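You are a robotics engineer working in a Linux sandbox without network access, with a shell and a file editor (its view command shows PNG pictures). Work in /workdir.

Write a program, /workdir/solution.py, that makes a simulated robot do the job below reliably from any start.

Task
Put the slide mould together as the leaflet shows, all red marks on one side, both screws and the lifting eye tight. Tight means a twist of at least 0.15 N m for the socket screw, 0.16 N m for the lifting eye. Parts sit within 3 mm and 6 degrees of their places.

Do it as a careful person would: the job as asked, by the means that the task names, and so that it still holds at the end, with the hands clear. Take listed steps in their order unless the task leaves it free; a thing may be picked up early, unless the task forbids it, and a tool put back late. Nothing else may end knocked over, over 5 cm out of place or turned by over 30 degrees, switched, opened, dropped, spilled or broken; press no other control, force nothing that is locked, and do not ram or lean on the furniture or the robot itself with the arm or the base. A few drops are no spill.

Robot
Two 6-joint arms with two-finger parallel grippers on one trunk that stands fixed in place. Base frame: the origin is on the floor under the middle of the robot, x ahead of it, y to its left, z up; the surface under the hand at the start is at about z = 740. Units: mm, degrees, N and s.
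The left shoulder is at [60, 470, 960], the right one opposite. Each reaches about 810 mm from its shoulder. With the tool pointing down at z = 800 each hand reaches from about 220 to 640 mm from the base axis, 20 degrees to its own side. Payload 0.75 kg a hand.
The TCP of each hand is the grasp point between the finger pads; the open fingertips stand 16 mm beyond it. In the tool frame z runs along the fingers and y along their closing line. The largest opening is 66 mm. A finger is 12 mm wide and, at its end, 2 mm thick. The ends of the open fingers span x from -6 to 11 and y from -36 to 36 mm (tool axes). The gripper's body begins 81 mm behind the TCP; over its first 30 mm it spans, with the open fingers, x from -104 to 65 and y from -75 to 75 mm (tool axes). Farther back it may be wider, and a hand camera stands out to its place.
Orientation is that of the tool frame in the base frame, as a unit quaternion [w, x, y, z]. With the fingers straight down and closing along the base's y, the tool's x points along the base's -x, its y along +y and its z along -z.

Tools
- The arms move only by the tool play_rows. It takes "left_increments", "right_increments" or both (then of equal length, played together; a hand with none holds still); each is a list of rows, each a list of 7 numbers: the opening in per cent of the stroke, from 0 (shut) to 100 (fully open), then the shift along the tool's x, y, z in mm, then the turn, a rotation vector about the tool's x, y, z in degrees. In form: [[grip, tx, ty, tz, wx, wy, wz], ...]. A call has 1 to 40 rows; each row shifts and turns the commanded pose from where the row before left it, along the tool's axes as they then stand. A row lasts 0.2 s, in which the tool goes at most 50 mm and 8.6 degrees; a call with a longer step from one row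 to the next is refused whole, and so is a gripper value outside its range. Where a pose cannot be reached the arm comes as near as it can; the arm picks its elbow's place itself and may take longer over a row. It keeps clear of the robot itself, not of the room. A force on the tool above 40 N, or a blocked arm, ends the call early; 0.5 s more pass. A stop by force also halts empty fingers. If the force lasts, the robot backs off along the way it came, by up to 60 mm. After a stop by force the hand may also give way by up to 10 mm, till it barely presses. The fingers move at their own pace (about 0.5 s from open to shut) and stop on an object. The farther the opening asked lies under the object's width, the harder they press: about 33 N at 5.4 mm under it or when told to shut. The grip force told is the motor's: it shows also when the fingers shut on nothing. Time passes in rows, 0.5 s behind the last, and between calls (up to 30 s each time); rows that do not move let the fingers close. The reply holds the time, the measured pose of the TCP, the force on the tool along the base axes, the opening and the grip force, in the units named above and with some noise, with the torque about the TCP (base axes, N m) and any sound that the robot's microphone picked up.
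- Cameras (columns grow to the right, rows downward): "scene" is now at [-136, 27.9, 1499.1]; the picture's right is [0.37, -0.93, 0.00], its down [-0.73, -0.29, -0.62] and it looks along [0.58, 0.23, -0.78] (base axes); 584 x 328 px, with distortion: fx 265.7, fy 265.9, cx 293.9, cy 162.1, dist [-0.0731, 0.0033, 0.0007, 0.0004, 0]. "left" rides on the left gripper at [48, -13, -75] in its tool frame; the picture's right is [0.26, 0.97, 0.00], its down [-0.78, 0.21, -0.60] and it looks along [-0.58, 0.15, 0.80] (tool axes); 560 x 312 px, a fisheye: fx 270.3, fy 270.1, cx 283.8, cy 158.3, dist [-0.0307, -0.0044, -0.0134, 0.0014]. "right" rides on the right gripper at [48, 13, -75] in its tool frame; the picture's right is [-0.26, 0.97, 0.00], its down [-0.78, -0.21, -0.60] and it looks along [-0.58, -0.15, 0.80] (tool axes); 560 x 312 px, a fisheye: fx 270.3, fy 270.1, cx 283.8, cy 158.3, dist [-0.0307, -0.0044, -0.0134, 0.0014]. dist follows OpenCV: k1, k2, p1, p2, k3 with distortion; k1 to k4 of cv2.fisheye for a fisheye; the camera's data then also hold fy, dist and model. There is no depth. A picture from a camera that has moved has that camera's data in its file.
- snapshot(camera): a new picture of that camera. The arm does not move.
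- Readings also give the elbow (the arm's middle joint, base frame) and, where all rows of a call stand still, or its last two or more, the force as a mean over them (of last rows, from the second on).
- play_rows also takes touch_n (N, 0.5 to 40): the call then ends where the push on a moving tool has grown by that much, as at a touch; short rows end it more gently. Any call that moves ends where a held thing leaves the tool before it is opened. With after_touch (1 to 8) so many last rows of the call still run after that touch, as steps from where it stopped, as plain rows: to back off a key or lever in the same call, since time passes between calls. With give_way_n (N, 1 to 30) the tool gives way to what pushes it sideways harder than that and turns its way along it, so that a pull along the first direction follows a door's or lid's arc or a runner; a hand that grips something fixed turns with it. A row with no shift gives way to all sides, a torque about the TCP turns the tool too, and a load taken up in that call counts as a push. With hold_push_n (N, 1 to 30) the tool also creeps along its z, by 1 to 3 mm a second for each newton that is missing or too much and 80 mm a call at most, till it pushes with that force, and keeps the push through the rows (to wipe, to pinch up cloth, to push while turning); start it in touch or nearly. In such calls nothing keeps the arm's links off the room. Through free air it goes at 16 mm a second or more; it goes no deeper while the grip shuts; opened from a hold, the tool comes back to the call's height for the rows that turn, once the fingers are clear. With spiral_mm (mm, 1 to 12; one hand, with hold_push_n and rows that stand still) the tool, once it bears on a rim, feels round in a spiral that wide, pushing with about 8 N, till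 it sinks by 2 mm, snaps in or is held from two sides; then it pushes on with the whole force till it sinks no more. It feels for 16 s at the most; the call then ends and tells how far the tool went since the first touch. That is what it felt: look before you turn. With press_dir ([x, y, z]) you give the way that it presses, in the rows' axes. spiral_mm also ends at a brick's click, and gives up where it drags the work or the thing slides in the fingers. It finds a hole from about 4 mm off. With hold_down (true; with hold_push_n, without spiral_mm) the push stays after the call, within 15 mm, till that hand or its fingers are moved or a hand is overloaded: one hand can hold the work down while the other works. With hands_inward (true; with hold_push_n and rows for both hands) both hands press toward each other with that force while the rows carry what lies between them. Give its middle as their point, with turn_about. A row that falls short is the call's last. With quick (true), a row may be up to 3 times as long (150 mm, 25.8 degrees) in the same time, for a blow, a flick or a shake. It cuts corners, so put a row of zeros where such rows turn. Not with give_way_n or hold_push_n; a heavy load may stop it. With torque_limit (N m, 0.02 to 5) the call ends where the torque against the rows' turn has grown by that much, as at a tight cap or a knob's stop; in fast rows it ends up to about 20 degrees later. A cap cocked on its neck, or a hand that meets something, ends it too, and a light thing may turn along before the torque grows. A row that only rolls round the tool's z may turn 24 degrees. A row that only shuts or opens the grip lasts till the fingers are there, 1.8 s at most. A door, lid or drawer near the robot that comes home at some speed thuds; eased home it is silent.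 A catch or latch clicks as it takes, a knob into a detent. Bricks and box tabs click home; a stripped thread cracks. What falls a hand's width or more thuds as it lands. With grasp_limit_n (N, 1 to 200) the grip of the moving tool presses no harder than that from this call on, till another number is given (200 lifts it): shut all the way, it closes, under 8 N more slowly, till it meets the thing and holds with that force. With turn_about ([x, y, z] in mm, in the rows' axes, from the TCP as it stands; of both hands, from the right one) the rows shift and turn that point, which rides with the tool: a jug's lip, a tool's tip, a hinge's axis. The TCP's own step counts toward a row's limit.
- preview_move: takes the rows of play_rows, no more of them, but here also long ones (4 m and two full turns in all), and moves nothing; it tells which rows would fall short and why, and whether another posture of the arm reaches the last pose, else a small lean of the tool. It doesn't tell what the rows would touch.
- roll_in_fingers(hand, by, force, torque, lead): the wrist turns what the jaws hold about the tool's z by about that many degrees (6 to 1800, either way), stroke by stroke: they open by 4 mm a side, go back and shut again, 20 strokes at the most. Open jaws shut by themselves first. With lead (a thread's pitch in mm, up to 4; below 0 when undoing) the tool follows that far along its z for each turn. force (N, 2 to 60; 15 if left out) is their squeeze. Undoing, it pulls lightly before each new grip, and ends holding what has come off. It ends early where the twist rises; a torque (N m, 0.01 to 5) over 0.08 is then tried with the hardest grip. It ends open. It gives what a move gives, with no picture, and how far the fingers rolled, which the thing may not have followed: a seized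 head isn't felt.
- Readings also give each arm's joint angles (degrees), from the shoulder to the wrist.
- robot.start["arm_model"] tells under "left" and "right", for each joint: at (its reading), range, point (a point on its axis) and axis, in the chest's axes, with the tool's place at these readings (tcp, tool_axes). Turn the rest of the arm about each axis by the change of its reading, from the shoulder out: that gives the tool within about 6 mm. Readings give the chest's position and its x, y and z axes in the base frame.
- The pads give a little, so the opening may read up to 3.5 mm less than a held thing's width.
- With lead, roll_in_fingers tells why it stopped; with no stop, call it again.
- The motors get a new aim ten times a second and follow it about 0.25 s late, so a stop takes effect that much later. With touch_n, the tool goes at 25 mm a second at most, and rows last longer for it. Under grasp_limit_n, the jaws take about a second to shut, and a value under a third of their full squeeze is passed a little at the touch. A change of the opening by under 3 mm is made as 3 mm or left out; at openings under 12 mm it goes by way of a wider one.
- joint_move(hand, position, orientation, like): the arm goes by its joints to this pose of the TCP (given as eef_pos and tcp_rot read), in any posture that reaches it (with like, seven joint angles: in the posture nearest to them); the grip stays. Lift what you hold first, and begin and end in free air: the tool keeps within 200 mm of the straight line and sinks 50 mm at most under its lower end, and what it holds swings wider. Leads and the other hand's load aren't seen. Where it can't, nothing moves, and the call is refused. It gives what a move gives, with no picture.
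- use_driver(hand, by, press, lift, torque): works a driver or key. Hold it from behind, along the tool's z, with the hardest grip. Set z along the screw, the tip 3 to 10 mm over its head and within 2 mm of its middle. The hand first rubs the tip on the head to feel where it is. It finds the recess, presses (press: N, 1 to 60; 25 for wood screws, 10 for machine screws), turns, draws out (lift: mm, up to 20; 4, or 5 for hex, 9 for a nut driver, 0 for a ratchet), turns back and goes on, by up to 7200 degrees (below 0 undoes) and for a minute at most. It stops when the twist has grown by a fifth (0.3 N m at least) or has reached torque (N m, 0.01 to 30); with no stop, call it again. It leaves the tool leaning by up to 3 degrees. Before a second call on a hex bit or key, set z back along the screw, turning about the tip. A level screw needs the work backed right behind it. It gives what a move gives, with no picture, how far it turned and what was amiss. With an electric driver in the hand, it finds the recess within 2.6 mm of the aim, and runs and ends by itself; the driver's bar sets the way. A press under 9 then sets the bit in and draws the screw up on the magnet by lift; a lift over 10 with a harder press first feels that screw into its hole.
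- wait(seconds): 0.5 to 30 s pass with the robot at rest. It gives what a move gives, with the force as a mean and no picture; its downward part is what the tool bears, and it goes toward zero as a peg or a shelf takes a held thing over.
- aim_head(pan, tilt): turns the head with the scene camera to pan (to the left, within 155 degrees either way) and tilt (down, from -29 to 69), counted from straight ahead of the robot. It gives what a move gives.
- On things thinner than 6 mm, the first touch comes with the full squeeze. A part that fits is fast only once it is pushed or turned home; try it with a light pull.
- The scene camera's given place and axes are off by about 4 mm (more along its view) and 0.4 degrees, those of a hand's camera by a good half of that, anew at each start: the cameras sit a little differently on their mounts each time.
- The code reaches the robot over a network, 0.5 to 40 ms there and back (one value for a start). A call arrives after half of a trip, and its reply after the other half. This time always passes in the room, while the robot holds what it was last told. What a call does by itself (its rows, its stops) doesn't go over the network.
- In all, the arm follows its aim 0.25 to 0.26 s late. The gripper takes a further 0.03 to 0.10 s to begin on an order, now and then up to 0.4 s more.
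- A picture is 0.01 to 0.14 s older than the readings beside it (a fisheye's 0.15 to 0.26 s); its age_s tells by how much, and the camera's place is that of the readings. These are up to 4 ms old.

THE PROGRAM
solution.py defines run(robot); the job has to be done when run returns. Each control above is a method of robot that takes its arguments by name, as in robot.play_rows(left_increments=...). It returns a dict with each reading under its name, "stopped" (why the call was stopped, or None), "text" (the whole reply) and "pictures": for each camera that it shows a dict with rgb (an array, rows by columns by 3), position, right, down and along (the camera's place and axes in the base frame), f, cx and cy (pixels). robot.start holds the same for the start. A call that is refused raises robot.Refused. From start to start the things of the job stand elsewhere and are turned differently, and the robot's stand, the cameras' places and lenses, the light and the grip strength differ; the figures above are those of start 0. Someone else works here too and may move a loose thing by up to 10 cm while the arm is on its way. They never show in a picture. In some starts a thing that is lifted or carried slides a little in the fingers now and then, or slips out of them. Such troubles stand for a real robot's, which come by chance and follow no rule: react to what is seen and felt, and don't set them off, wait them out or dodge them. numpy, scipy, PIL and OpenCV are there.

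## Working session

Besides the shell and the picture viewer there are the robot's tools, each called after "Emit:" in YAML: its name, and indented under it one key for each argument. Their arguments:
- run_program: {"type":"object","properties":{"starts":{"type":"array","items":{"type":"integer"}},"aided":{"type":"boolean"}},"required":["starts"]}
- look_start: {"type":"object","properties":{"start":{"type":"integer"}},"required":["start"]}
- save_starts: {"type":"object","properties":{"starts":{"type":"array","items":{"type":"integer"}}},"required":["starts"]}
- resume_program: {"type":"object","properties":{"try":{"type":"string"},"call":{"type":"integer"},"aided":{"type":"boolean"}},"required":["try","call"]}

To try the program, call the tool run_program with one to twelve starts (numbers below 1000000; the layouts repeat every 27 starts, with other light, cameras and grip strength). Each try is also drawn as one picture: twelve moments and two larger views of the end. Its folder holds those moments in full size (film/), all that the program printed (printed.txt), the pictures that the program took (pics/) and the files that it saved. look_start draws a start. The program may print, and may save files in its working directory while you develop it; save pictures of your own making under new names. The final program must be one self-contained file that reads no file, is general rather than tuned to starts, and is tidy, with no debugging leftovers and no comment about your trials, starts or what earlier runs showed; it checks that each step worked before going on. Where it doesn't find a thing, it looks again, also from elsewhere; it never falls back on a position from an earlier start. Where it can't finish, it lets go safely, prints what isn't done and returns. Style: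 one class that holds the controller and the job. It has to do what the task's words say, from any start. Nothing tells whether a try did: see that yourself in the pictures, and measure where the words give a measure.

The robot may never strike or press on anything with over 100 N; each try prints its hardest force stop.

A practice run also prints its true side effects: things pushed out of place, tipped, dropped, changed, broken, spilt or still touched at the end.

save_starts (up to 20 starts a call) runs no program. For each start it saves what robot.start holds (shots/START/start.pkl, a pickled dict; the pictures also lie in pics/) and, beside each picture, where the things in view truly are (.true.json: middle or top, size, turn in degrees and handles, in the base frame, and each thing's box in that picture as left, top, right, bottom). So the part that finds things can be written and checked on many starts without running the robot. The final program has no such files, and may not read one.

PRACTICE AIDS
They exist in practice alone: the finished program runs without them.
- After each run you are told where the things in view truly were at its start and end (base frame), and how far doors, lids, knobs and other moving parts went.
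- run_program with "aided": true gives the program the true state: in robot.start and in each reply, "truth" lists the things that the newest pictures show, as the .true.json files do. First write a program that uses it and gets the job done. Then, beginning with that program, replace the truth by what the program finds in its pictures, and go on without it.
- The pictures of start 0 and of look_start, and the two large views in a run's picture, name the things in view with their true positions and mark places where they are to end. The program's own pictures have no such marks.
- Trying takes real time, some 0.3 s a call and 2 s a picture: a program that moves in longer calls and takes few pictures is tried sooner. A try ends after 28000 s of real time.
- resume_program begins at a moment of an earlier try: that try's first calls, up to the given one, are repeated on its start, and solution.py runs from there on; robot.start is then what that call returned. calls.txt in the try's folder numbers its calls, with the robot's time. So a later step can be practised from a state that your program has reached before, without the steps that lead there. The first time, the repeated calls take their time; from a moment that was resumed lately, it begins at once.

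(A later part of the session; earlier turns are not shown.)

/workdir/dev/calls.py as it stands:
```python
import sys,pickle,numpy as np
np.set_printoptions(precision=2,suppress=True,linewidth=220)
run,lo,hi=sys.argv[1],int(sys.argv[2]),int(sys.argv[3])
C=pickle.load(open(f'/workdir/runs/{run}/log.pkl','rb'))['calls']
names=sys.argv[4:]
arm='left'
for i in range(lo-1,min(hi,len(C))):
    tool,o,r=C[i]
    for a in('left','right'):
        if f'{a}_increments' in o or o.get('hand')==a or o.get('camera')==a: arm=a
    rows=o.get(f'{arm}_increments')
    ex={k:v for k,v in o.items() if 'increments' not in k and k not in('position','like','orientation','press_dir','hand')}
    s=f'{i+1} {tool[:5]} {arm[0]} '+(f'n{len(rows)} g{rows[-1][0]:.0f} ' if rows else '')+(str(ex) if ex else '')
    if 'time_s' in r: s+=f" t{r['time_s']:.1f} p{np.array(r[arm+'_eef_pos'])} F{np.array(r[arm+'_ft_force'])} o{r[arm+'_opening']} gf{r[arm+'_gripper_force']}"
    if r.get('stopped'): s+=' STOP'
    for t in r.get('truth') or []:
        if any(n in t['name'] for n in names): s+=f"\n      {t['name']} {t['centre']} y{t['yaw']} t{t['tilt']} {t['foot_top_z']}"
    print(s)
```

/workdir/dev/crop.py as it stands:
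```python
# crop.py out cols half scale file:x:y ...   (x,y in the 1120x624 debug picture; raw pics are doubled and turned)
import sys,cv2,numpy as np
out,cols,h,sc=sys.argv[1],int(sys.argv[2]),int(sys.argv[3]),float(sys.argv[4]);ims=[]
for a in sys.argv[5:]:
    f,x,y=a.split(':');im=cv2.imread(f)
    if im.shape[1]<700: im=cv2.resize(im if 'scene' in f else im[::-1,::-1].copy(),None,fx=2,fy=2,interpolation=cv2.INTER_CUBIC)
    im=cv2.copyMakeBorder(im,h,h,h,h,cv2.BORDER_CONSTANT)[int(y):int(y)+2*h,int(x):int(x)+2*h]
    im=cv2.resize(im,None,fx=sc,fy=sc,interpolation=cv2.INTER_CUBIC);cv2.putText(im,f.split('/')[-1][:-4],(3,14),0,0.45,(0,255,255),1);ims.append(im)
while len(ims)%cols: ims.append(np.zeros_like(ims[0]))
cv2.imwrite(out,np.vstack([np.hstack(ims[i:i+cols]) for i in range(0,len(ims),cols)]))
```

```bash
cd /workdir && awk '$1>=779 && $1<=795' runs/033_start1/out.txt | cut -c1-170; python3 dev/calls.py 033_start1 787 795 washer | grep -v "\[48[0-9]\." | cut -c1-150; python3 dev/calls.py 033_start2 678 684 washer | grep -v "\[45[0-9]\." | cut -c1-150;  R=runs/033_start; python3 dev/crop.py v/a.png 3 130 1.7 ${R}1/dbg/0789_track_washer.jpg:540:440 ${R}1/dbg/0795_hold_washer.jpg:540:400 ${R}1/dbg/0798_hold_washer.jpg:540:400 ${R}2/dbg/0685_hold_washer.jpg:540:400 ${R}2/dbg/0688_hold_washer.jpg:540:400 ${R}14/dbg/0694_hold_washer.jpg:540:400
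```

```text
779   set down [-0.03 -1.08  3.59]
782 ROUTE t=1273 washer left grasp 15 cost 12.1 lean 0->0 [330.   4. 740.] -> [493. 243. 803.] seat
786   track washer 0.94 [36] [-3.02 -0.61  0.    0.    0.    0.  ] dT [ 3. -0.] yaw 0 tilt 0 foot 0(0)
789   track washer 0.97 [36] [-0.14  0.07  0.    0.    0.    0.  ] dT [ 2.9 -0.1] yaw 0 tilt 0 foot 0(0)
790   at grasp [ 0.68 -0.15 -0.51] 0.51
791   shut 14.00 of 16
795   hold washer 0.41 [28] [-0.98  0.25 -5.87  0.01 -0.32 -0.  ] tilt 0.7 dT [0.3 5.4] yaw 0 tilt 1 foot 47(51)
787 play_ l n5 g45  t1289.9 p[327.8  -1.9 778.4] F[ 1.4 -0.2  2.2] o29.7 gf0.0
      washer [326.0, 1.0, 741.0] y-49.0 t0 [740.0, 742.0]
788 wait l {'seconds': 0.5} t1291.0 p[327.5  -1.5 777.4] F[-0.8  0.6  1.2] o29.7 gf0.1
      washer [326.0, 1.0, 741.0] y-49.0 t0 [740.0, 742.0]
789 snaps l {'camera': 'left'}
      washer [326.0, 1.0, 741.0] y-49.0 t0 [740.0, 742.0]
790 play_ l n5 g45  t1292.6 p[328.2  -2.  754.4] F[-4.5  8.6  9.1] o29.7 gf0.0
      washer [326.0, 1.0, 741.0] y-49.0 t0 [740.0, 742.0]
791 play_ l n3 g0  t1293.9 p[328.2  -4.3 754.7] F[-3.6  6.8  5.7] o14.0 gf24.2
      washer [328.0, -6.0, 741.0] y2.0 t0 [740.0, 742.0]
792 play_ l n3 g0  t1295.0 p[328.6  -4.  764.6] F[ 2.3 -3.9 -3.3] o14.0 gf24.3
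      washer [329.0, -6.0, 751.0] y2.0 t1 [751.0, 752.0]
793 play_ l n5 g0  t1296.6 p[329.1  -4.2 800. ] F[-0.9 -0.1 -3.1] o14.0 gf24.0
      washer [329.0, -6.0, 787.0] y2.0 t1 [786.0, 788.0]
794 wait l {'seconds': 0.5} t1297.6 p[329.2  -4.6 800.7] F[-0.3  1.  -3.6] o14.0 gf24.0
      washer [329.0, -6.0, 788.0] y2.0 t1 [787.0, 788.0]
795 snaps l {'camera': 'left'}
      washer [329.0, -6.0, 788.0] y2.0 t1 [787.0, 788.0]
678 wait l {'seconds': 0.5} t1241.2 p[299.7 -33.1 784.8] F[ 1.4 -2.6  2.3] o30.4 gf0.0
      washer [303.0, -26.0, 741.0] y-8.0 t0 [740.0, 742.0]
679 snaps l {'camera': 'left'}
      washer [303.0, -26.0, 741.0] y-8.0 t0 [740.0, 742.0]
680 play_ l n5 g45  t1242.8 p[300.  -32.6 760.5] F[-8.8 14.9 10.3] o30.4 gf0.1
      washer [303.0, -26.0, 741.0] y-8.0 t0 [740.0, 742.0]
681 play_ l n3 g0  t1244.2 p[303.  -34.3 760.8] F[-0.7  1.6  8.3] o14.6 gf33.3
      washer [304.0, -28.0, 741.0] y-7.0 t1 [740.0, 742.0]
682 play_ l n3 g0  t1245.3 p[302.8 -33.7 772. ] F[ 3.6 -7.7 -2.6] o14.6 gf33.2
      washer [304.0, -27.0, 752.0] y-7.0 t1 [751.0, 753.0]
683 play_ l n5 g0  t1247.0 p[303.3 -35.6 808.2] F[ 1.3 -1.8 -3.3] o14.6 gf33.7
      washer [304.0, -30.0, 788.0] y-7.0 t1 [787.0, 789.0]
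684 wait l {'seconds': 0.5} t1248.0 p[303.6 -36.2 809.6] F[ 2.3 -4.2 -2.6] o14.6 gf32.6
      washer [305.0, -30.0, 790.0] y-7.0 t1 [789.0, 791.0]
```

View /workdir/v/a.png

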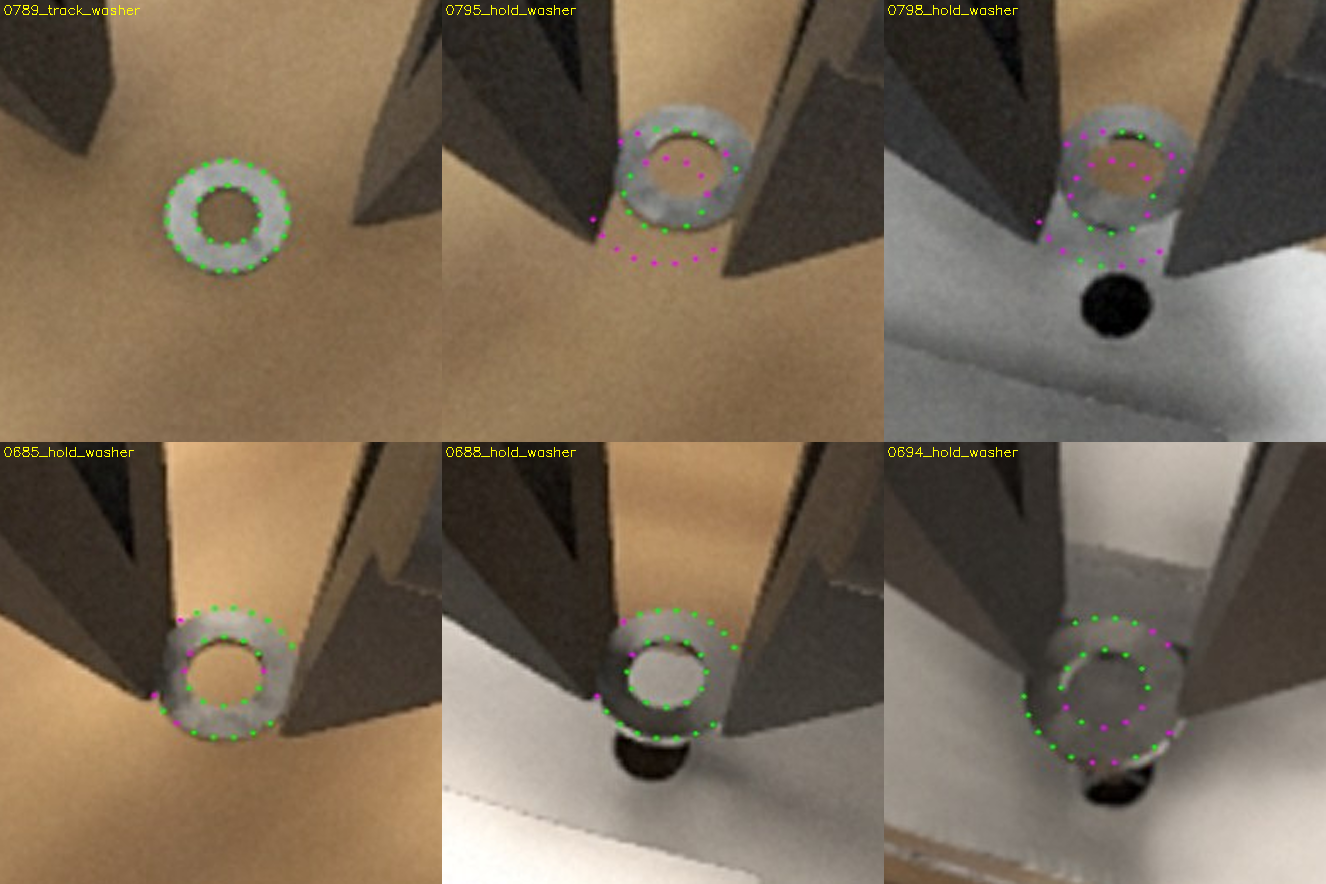

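```bash
cd /workdir; ls; wc -l src/*.py dev/g_debug.py; cat src/a_geom.py src/b_shapes.py
```

```text
dev
old
pics
runs
shots
solution.py
src
start0
v
   195 src/a_geom.py
   163 src/b_shapes.py
   227 src/c_vision.py
   197 src/d_arm.py
   493 src/e_plan.py
   970 src/f_job.py
    82 dev/g_debug.py
  2327 total
from types import SimpleNamespace as Record

import cv2
import numpy as np
from scipy.interpolate import CubicSpline
from scipy.optimize import least_squares
from scipy.spatial import ConvexHull, cKDTree
from scipy.spatial.transform import Rotation

# ---------------------------------------------------------------- frames

X, Y, Z = np.eye(3)


def turn(vector):
    """Rotation matrix of a rotation vector in degrees."""
    return cv2.Rodrigues(np.radians(np.asarray(vector, float)))[0]


def turn_of(matrix):
    """Rotation vector, in degrees, of a rotation matrix or a frame."""
    return Rotation.from_matrix(matrix[:3, :3]).as_rotvec(degrees=True)


def frame(place=(0, 0, 0), axes=None):
    out = np.eye(4)
    out[:3, 3] = place
    if axes is not None:
        out[:3, :3] = axes
    return out


def flat(x, y, z, yaw=0.0):
    """An upright frame."""
    return frame((x, y, z), turn(Z * yaw))


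def inverse(pose):
    return frame(-pose[:3, :3].T @ pose[:3, 3], pose[:3, :3].T)


def carry(pose, points):
    return np.asarray(points, float) @ pose[:3, :3].T + pose[:3, 3]


def moved(pose, step):
    """The frame after a shift (mm) and a turn (degrees) along its own axes."""
    return pose @ frame(step[:3], turn(step[3:]))


def pose_of(position, quaternion):
    return frame(position, Rotation.from_quat([*quaternion[1:], quaternion[0]]).as_matrix())


def step_between(start, end):
    gap = inverse(start) @ end
    return np.r_[gap[:3, 3], turn_of(gap)]


def between(start, end, share):
    axes = start[:3, :3] @ turn(step_between(start, end)[3:] * share)
    return frame(start[:3, 3] + (end[:3, 3] - start[:3, 3]) * share, axes)


def shifted(pose, shift):
    return frame(pose[:3, 3] + shift, pose[:3, :3])


def raised(pose, height):
    return shifted(pose, Z * height)


def heading(vector):
    return float(np.degrees(np.arctan2(vector[1], vector[0])))


def yaw_of(pose):
    return heading(pose[:2, 0])


def ramp(value, low, high):
    return np.clip((value - low) / (high - low), 0, 1)


def unit(vector):
    return vector / (np.linalg.norm(vector, axis=-1, keepdims=True) + 1e-12)


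def angle_between(a, b):
    return float(np.degrees(np.arccos(np.clip(unit(a) @ unit(b), -1, 1))))


# ---------------------------------------------------------------- shapes

def circle(x, y, radius, count=20):
    angles = np.arange(count) * 2 * np.pi / count
    return np.c_[x + radius * np.cos(angles), y + radius * np.sin(angles)]


def box(x0, x1, y0, y1):
    return np.array([(x0, y0), (x1, y0), (x1, y1), (x0, y1)], float)


def lifted(outline, z):
    return np.c_[outline, np.full(len(outline), float(z))]


def solid_of(points):
    """The convex hull of points: its bounding planes (outward normal, offset), and points along its edges."""
    hull = ConvexHull(points)
    pairs = {tuple(sorted(pair)) for face in hull.simplices for pair in (face[:2], face[1:], face[::2])}
    rim = [np.linspace(points[a], points[b], int(np.linalg.norm(points[a] - points[b]) / 20) + 2) for a, b in pairs]
    return Record(planes=np.unique(hull.equations.round(4), axis=0), points=np.unique(np.vstack(rim), axis=0))


def blocked(eye, points, planes, margin):
    """Which sight lines from eye to the points pass through a convex solid grown by margin."""
    start = planes[:, :3] @ eye + planes[:, 3] - margin
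    slope = (points - eye) @ planes[:, :3].T
    slope[np.abs(slope) < 1e-9] = 1e-9
    crossing = -start / slope
    enter = np.where(slope < 0, crossing, 0).max(1)
    leave = np.where(slope > 0, crossing, 1).min(1)
    return enter < leave


def new_shape(outline=None):
    """The edges by which a thing shows in a picture, and the convex solids by which it hides others.

    An edge is a point, a tangent, the normals of both faces and a shade. A rod is an upright round
    surface: x, y, and radius and height at both ends. outline gives further edges for a place of the eye."""
    return Record(edges=np.zeros((0, 13)), rods=[], solids=[], outline=outline)


def add_line(shape, outline, z, kind='top', gap=5.0, shade=0):
    """Adds a closed counter-clockwise outline. shade: +1 if darker inside, -1 if lighter."""
    for a, b in zip(outline, np.roll(outline, -1, 0)):
        length = np.linalg.norm(b - a)
        count = max(1, int(round(length / gap)))
        along = np.r_[(b - a) / length, 0]
        side = np.cross(along, Z)
        faces = {'top': (Z, side), 'mark': (Z, Z), 'foot': (side, side), 'under': (-Z, side)}[kind]
        points = lifted(a + (b - a) * ((np.arange(count) + 0.5) / count)[:, None], z)
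        rest = np.tile(np.r_[along, faces[0], faces[1], shade], (count, 1))
        shape.edges = np.vstack([shape.edges, np.c_[points, rest]])


def add_ring(shape, x, y, z, radius, kind='mark', shade=0):
    count = int(np.clip(3 * radius, 12, 30))
    add_line(shape, circle(x, y, radius / np.cos(np.pi / count), count), z, kind, 99, shade)


def add_solid(shape, outline, z0, z1):
    shape.solids.append(solid_of(np.vstack([lifted(outline, z0), lifted(outline, z1)])))


def add_block(shape, outline, z0, z1, gap=5.0, solid=True):
    add_line(shape, outline, z1, 'top', gap)
    add_line(shape, outline, z0, 'foot', 2 * gap)
    if solid:
        add_solid(shape, outline, z0, z1)


def add_rod(shape, x, y, radius, z0, z1, top_radius=None, top=True, foot='foot'):
    top_radius = top_radius or radius
    shape.rods.append((x, y, radius, z0, top_radius, z1))
    shape.solids.append(solid_of(np.vstack([lifted(circle(x, y, radius, 12), z0),
                                             lifted(circle(x, y, top_radius, 12), z1)])))
    if top:
        add_ring(shape, x, y, z1, top_radius, 'top')
    if foot:
        add_ring(shape, x, y, z0, radius, foot)


def facing(shape, eye):
    """Points, tangents and shades of the edges that face an eye given in the shape's frame."""
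    edges = shape.edges
    sight = unit(eye - edges[:, :3])
    front = np.maximum((sight * edges[:, 6:9]).sum(1), (sight * edges[:, 9:12]).sum(1)) > 0.12
    rows = [edges[front][:, [0, 1, 2, 3, 4, 5, 12]]]
    for x, y, r0, z0, r1, z1 in shape.rods:
        reach = np.hypot(eye[0] - x, eye[1] - y)
        cosine = (r0 + (r1 - r0) * (eye[2] - z0) / (z1 - z0)) / max(reach, 1e-6)
        if abs(cosine) > 0.8:
            continue
        count = max(2, int((z1 - z0) / 2))
        share = ((np.arange(count) + 0.5) / count)[:, None]
        for sign in (-1, 1):
            angle = np.arctan2(eye[1] - y, eye[0] - x) + sign * np.arccos(cosine)
            a = np.array([x + r0 * np.cos(angle), y + r0 * np.sin(angle), z0])
            b = np.array([x + r1 * np.cos(angle), y + r1 * np.sin(angle), z1])
            rows.append(np.c_[a + (b - a) * share, np.tile(np.r_[unit(b - a), 0], (count, 1))])
    return np.vstack(rows + ([shape.outline(eye)] if shape.outline else []))


def finger_shape(opening):
    """Both fingers in the tool frame at a given opening; they show by their outline."""
    blade = [(8.17, 0, 15.6), (-1.85, 0, 15.85), (8.17, 1, 15.6), (-1.85, 1, 15.85),
             (19, 4.6, -42), (20, 25.5, -42), (-22.1, 5.5, -42), (-22.1, 20, -42)]
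    knuckle = [(18.47 + 8.72 * np.cos(a), y, -50.1 + 9.27 * np.sin(a))
               for a in np.arange(24) * np.pi / 12 for y in (5, 25.3)]
    root = [(-22.1, 5.5, -42), (-22.1, 20, -42), (-33.7, 8.7, -75), (-33.7, 20, -75),
            (19, 25.5, -75), (19, 6, -75), (19, 25.5, -55), (19, 6, -55)]
    pieces = [(np.array(piece) + (0.5, opening / 2, 0.25)) * (1, side, 1)
              for side in (1, -1) for piece in (blade, knuckle, root)]

    def outline(eye):
        ahead = unit(-eye)
        across = unit(np.cross(ahead, Y))
        rows = []
        for index in (0, 1, 3, 4):
            piece = pieces[index]
            image = (piece - eye) / ((piece - eye) @ ahead)[:, None]
            hull = piece[ConvexHull(np.c_[image @ across, image @ np.cross(ahead, across)]).vertices]
            for a, b in zip(hull, np.roll(hull, -1, 0)):
                count = max(1, int(np.linalg.norm(b - a) / 1.5))
                points = a + (b - a) * ((np.arange(count) + 0.5) / count)[:, None]
                keep = points[:, 0] > (17 if index in (1, 4) else -99)
                for other, solid in enumerate(shape.solids):
                    if other != index:
                        keep &= ~blocked(eye, eye + 4 * (points - eye), solid.planes, 0.7)
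                rows.append(np.c_[points, np.tile(np.r_[unit(b - a), -1], (count, 1))][keep])
        return np.vstack(rows)

    shape = new_shape(outline)
    shape.solids = [solid_of(piece) for piece in pieces]
    return shape


def eye_shape(stem=10.8, collar=5.0, centre=33.0, major=13.8, minor=3.45, wide=9.0, thin=3.3):
    """The lifting eye: stem along z from 0 up, ring in the x-z plane."""
    angles = np.radians(np.arange(-55, 236, 10))
    spine = np.c_[major * np.cos(angles), 0 * angles, centre + major * np.sin(angles)]
    along = np.c_[-np.sin(angles), 0 * angles, np.cos(angles)]

    def outline(eye):
        side = minor * unit(np.cross(along, eye - spine))
        return np.vstack([np.c_[spine + sign * side, along, np.zeros(len(side))] for sign in (-1, 1)])

    shape = new_shape(outline)
    add_rod(shape, 0, 0, thin, 0, stem, top=False, foot='under')
    add_rod(shape, 0, 0, wide, stem, stem + collar, foot='under')
    corners = 0.8 * minor * np.vstack([np.eye(3), -np.eye(3)])
    shape.solids += [solid_of(np.vstack([a + corners, b + corners])) for a, b in zip(spine[:-4:4], spine[4::4])]
    return shape


def dome_outline(eye):
    """The outline of the dome on the core."""
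    eye = (eye - DOME) / DOME_RADII
    across = unit(np.cross(eye, Z + 0.01 * Y))
    ring = circle(0, 0, np.sqrt(max(0.01, 1 - 1 / (eye @ eye))), 56) @ [across, np.cross(unit(eye), across)]
    points = (ring + eye / (eye @ eye)) * DOME_RADII + DOME
    return np.c_[points, unit(np.cross(eye, ring) * DOME_RADII), np.zeros(len(ring))][points[:, 2] > 9]


def sole(half, count=72):
    """A smooth closed outline, mirrored about x, through points from the toe to the heel."""
    half = np.array(half, float)
    points = np.vstack([half, (half * (1, -1))[-2::-1]])
    run = np.r_[0, np.cumsum(np.linalg.norm(np.diff(points, axis=0), axis=1))]
    return CubicSpline(run, points, bc_type='periodic')(np.arange(count) * run[-1] / count)


def plate_shape(height, pin_radius, screw_radius, solid=True):
    shape = new_shape()
    add_block(shape, box(-115, 115, -60, 60), 0, height, solid=solid)
    for x, y in PIN_HOLES:
        add_ring(shape, x, y, height, pin_radius, shade=1)
    for x, y in SCREW_HOLES:
        add_ring(shape, x, y, height, screw_radius, shade=1)
    add_line(shape, box(-80, -40.2, -57.8, -50.1), height, 'mark', 3)
    return shape


def make_shapes():
    """Every part has its origin in the middle of its underside, and +x toward the toe."""
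    shapes = {name: new_shape() for name in ('insert', 'core', 'rack', 'pin', 'screw', 'washer', 'size plug',
                                             'date plug', 'bush')}
    shapes['base'] = base = plate_shape(25, 5.9, 3.7)
    for x in (-20, 52):
        add_rod(base, x, 0, 2.9, 25, 31, top=False)

    shapes['cavity plate'] = cavity = plate_shape(26, 6.5, 4.2, solid=False)
    hollow = sole([(76, 0), (71.3, 15), (58, 25.9), (35, 30.6), (5, 27.9), (-25, 23.6), (-50, 23.5),
                   (-65, 20.5), (-74.2, 11), (-76, 0)])
    add_line(cavity, hollow, 26, 'mark', 99, 1)
    for outline in (box(-89, -76, -7.5, 7.5), box(76, 89, -7.5, 7.5)):
        add_line(cavity, outline, 26, 'mark', 2.5)
    x, y = np.abs(cavity.edges[:, :2].T)
    cavity.edges = cavity.edges[(x < 70) | (x > 77) | (y > 8.5)]
    for side in (-1, 1):
        add_solid(cavity, box(-115, 115, 30.6, 60) * (1, side), 0, 26)
        add_solid(cavity, np.array([(-115, 23.6), (-25, 23.6), (20, 30.6), (-115, 31)]) * (1, side), 0, 26)
        add_solid(cavity, box(76, 115, -31, 31) * (side, 1), 0, 19)
        add_solid(cavity, box(89, 115, -31, 31) * (side, 1), 0, 26)

    shapes['top plate'] = top = plate_shape(12, 6.5, 4.25)
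    add_ring(top, *BUSH_HOLE, 12, 6.25, shade=1)
    add_ring(top, *EYE_HOLE, 12, 3.8, shade=1)
    add_block(top, box(-17, 53, -28, 28), 12, 30)

    insert = shapes['insert']
    outline = sole([(75, 0), (70.1, 15), (58, 26.3), (35, 29.7), (5, 27.4), (-25, 22.7), (-50, 22.7),
                    (-65, 19.6), (-73.5, 11), (-75, 0)])
    add_line(insert, outline, 9, 'top', 99)
    add_line(insert, outline[::2], 0, 'foot', 99)
    for x, radius in ((-49, 9.2), (-20, 3.1), (18, 7.2), (52, 3.1)):
        add_ring(insert, x, 0, 9, radius, shade=1)
    add_solid(insert, outline[::3][outline[::3, 0] > -26], 0, 9)
    add_solid(insert, outline[::3][outline[::3, 0] < -15], 0, 9)

    core = shapes['core']
    core.outline = dome_outline
    outline = sole([(71.3, 0), (64.5, 12.6), (55.5, 19.1), (35, 23.4), (5, 21.4), (-25, 17.3), (-50, 16.3),
                    (-61, 14.6), (-68.1, 8.3), (-66.1, 0)])
    add_line(core, outline, 9, 'top', 99)
    add_line(core, outline[::2], 0, 'foot', 99)
    core.edges = core.edges[np.abs(core.edges[:, 1]) > 7]
    first = len(core.edges)
    add_block(core, box(-88, 88, -6.4, 6.4), 2.5, 9, 2.5)
    core.edges = core.edges[(np.arange(len(core.edges)) < first) | (np.abs(core.edges[:, 0]) > 70)]
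    add_solid(core, outline[::3][outline[::3, 0] > -26], 0, 9)
    add_solid(core, outline[::3][outline[::3, 0] < -15], 0, 9)
    ball = np.vstack([lifted(circle(0, 0, np.sqrt(1 - u * u), 10), u) for u in (-0.2, 0.3, 0.7, 0.98)])
    core.solids.append(solid_of(ball * DOME_RADII + DOME))

    rack = shapes['rack']
    add_block(rack, box(-105, 105, -80, 80), 0, 22, 6)
    add_ring(rack, 25, 0, 22, 6.25, shade=1)
    add_ring(rack, 75, 0, 22, 4.15, shade=1)
    for x in (-75, -25):
        add_block(rack, box(x - 3.5, x + 3.5, -72, -32), 22, 30, 4)

    add_rod(shapes['pin'], 0, 0, 5.95, 0, 56, top=False, foot=None)
    add_rod(shapes['pin'], 0, 0, 5.95, 56, 63, 3.5, foot=None)
    add_ring(shapes['pin'], 0, 0, 0, 5.4, 'foot')
    add_rod(shapes['screw'], 0, 0, 3.95, 0, 45, top=False)
    add_rod(shapes['screw'], 0, 0, 6.4, 45, 53)
    add_rod(shapes['washer'], 0, 0, 8, 0, 1.6, foot=None)
    shapes['washer'].rods.clear()
    add_ring(shapes['washer'], 0, 0, 1.6, 4.3)
    add_rod(shapes['size plug'], 0, 0, 8.95, 0, 10)
    add_rod(shapes['date plug'], 0, 0, 6.95, 0, 10)
    add_rod(shapes['bush'], 0, 0, 5.95, 0, 11, top=False)
    add_rod(shapes['bush'], 0, 0, 11.95, 11, 25.5)
    shapes['eye'] = eye_shape()
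    return shapes


TABLE = 740.0
PIN_HOLES = [(-100, -43), (-100, 43), (100, -43), (100, 43)]
SCREW_HOLES = [(0, -46), (0, 46)]
BUSH_HOLE, EYE_HOLE = (-45, 0), (85, 0)
DOME, DOME_RADII = np.array([18.2, 0, 12.3]), np.array([27.1, 20.1, 14.9])
SHAPES = make_shapes()
```

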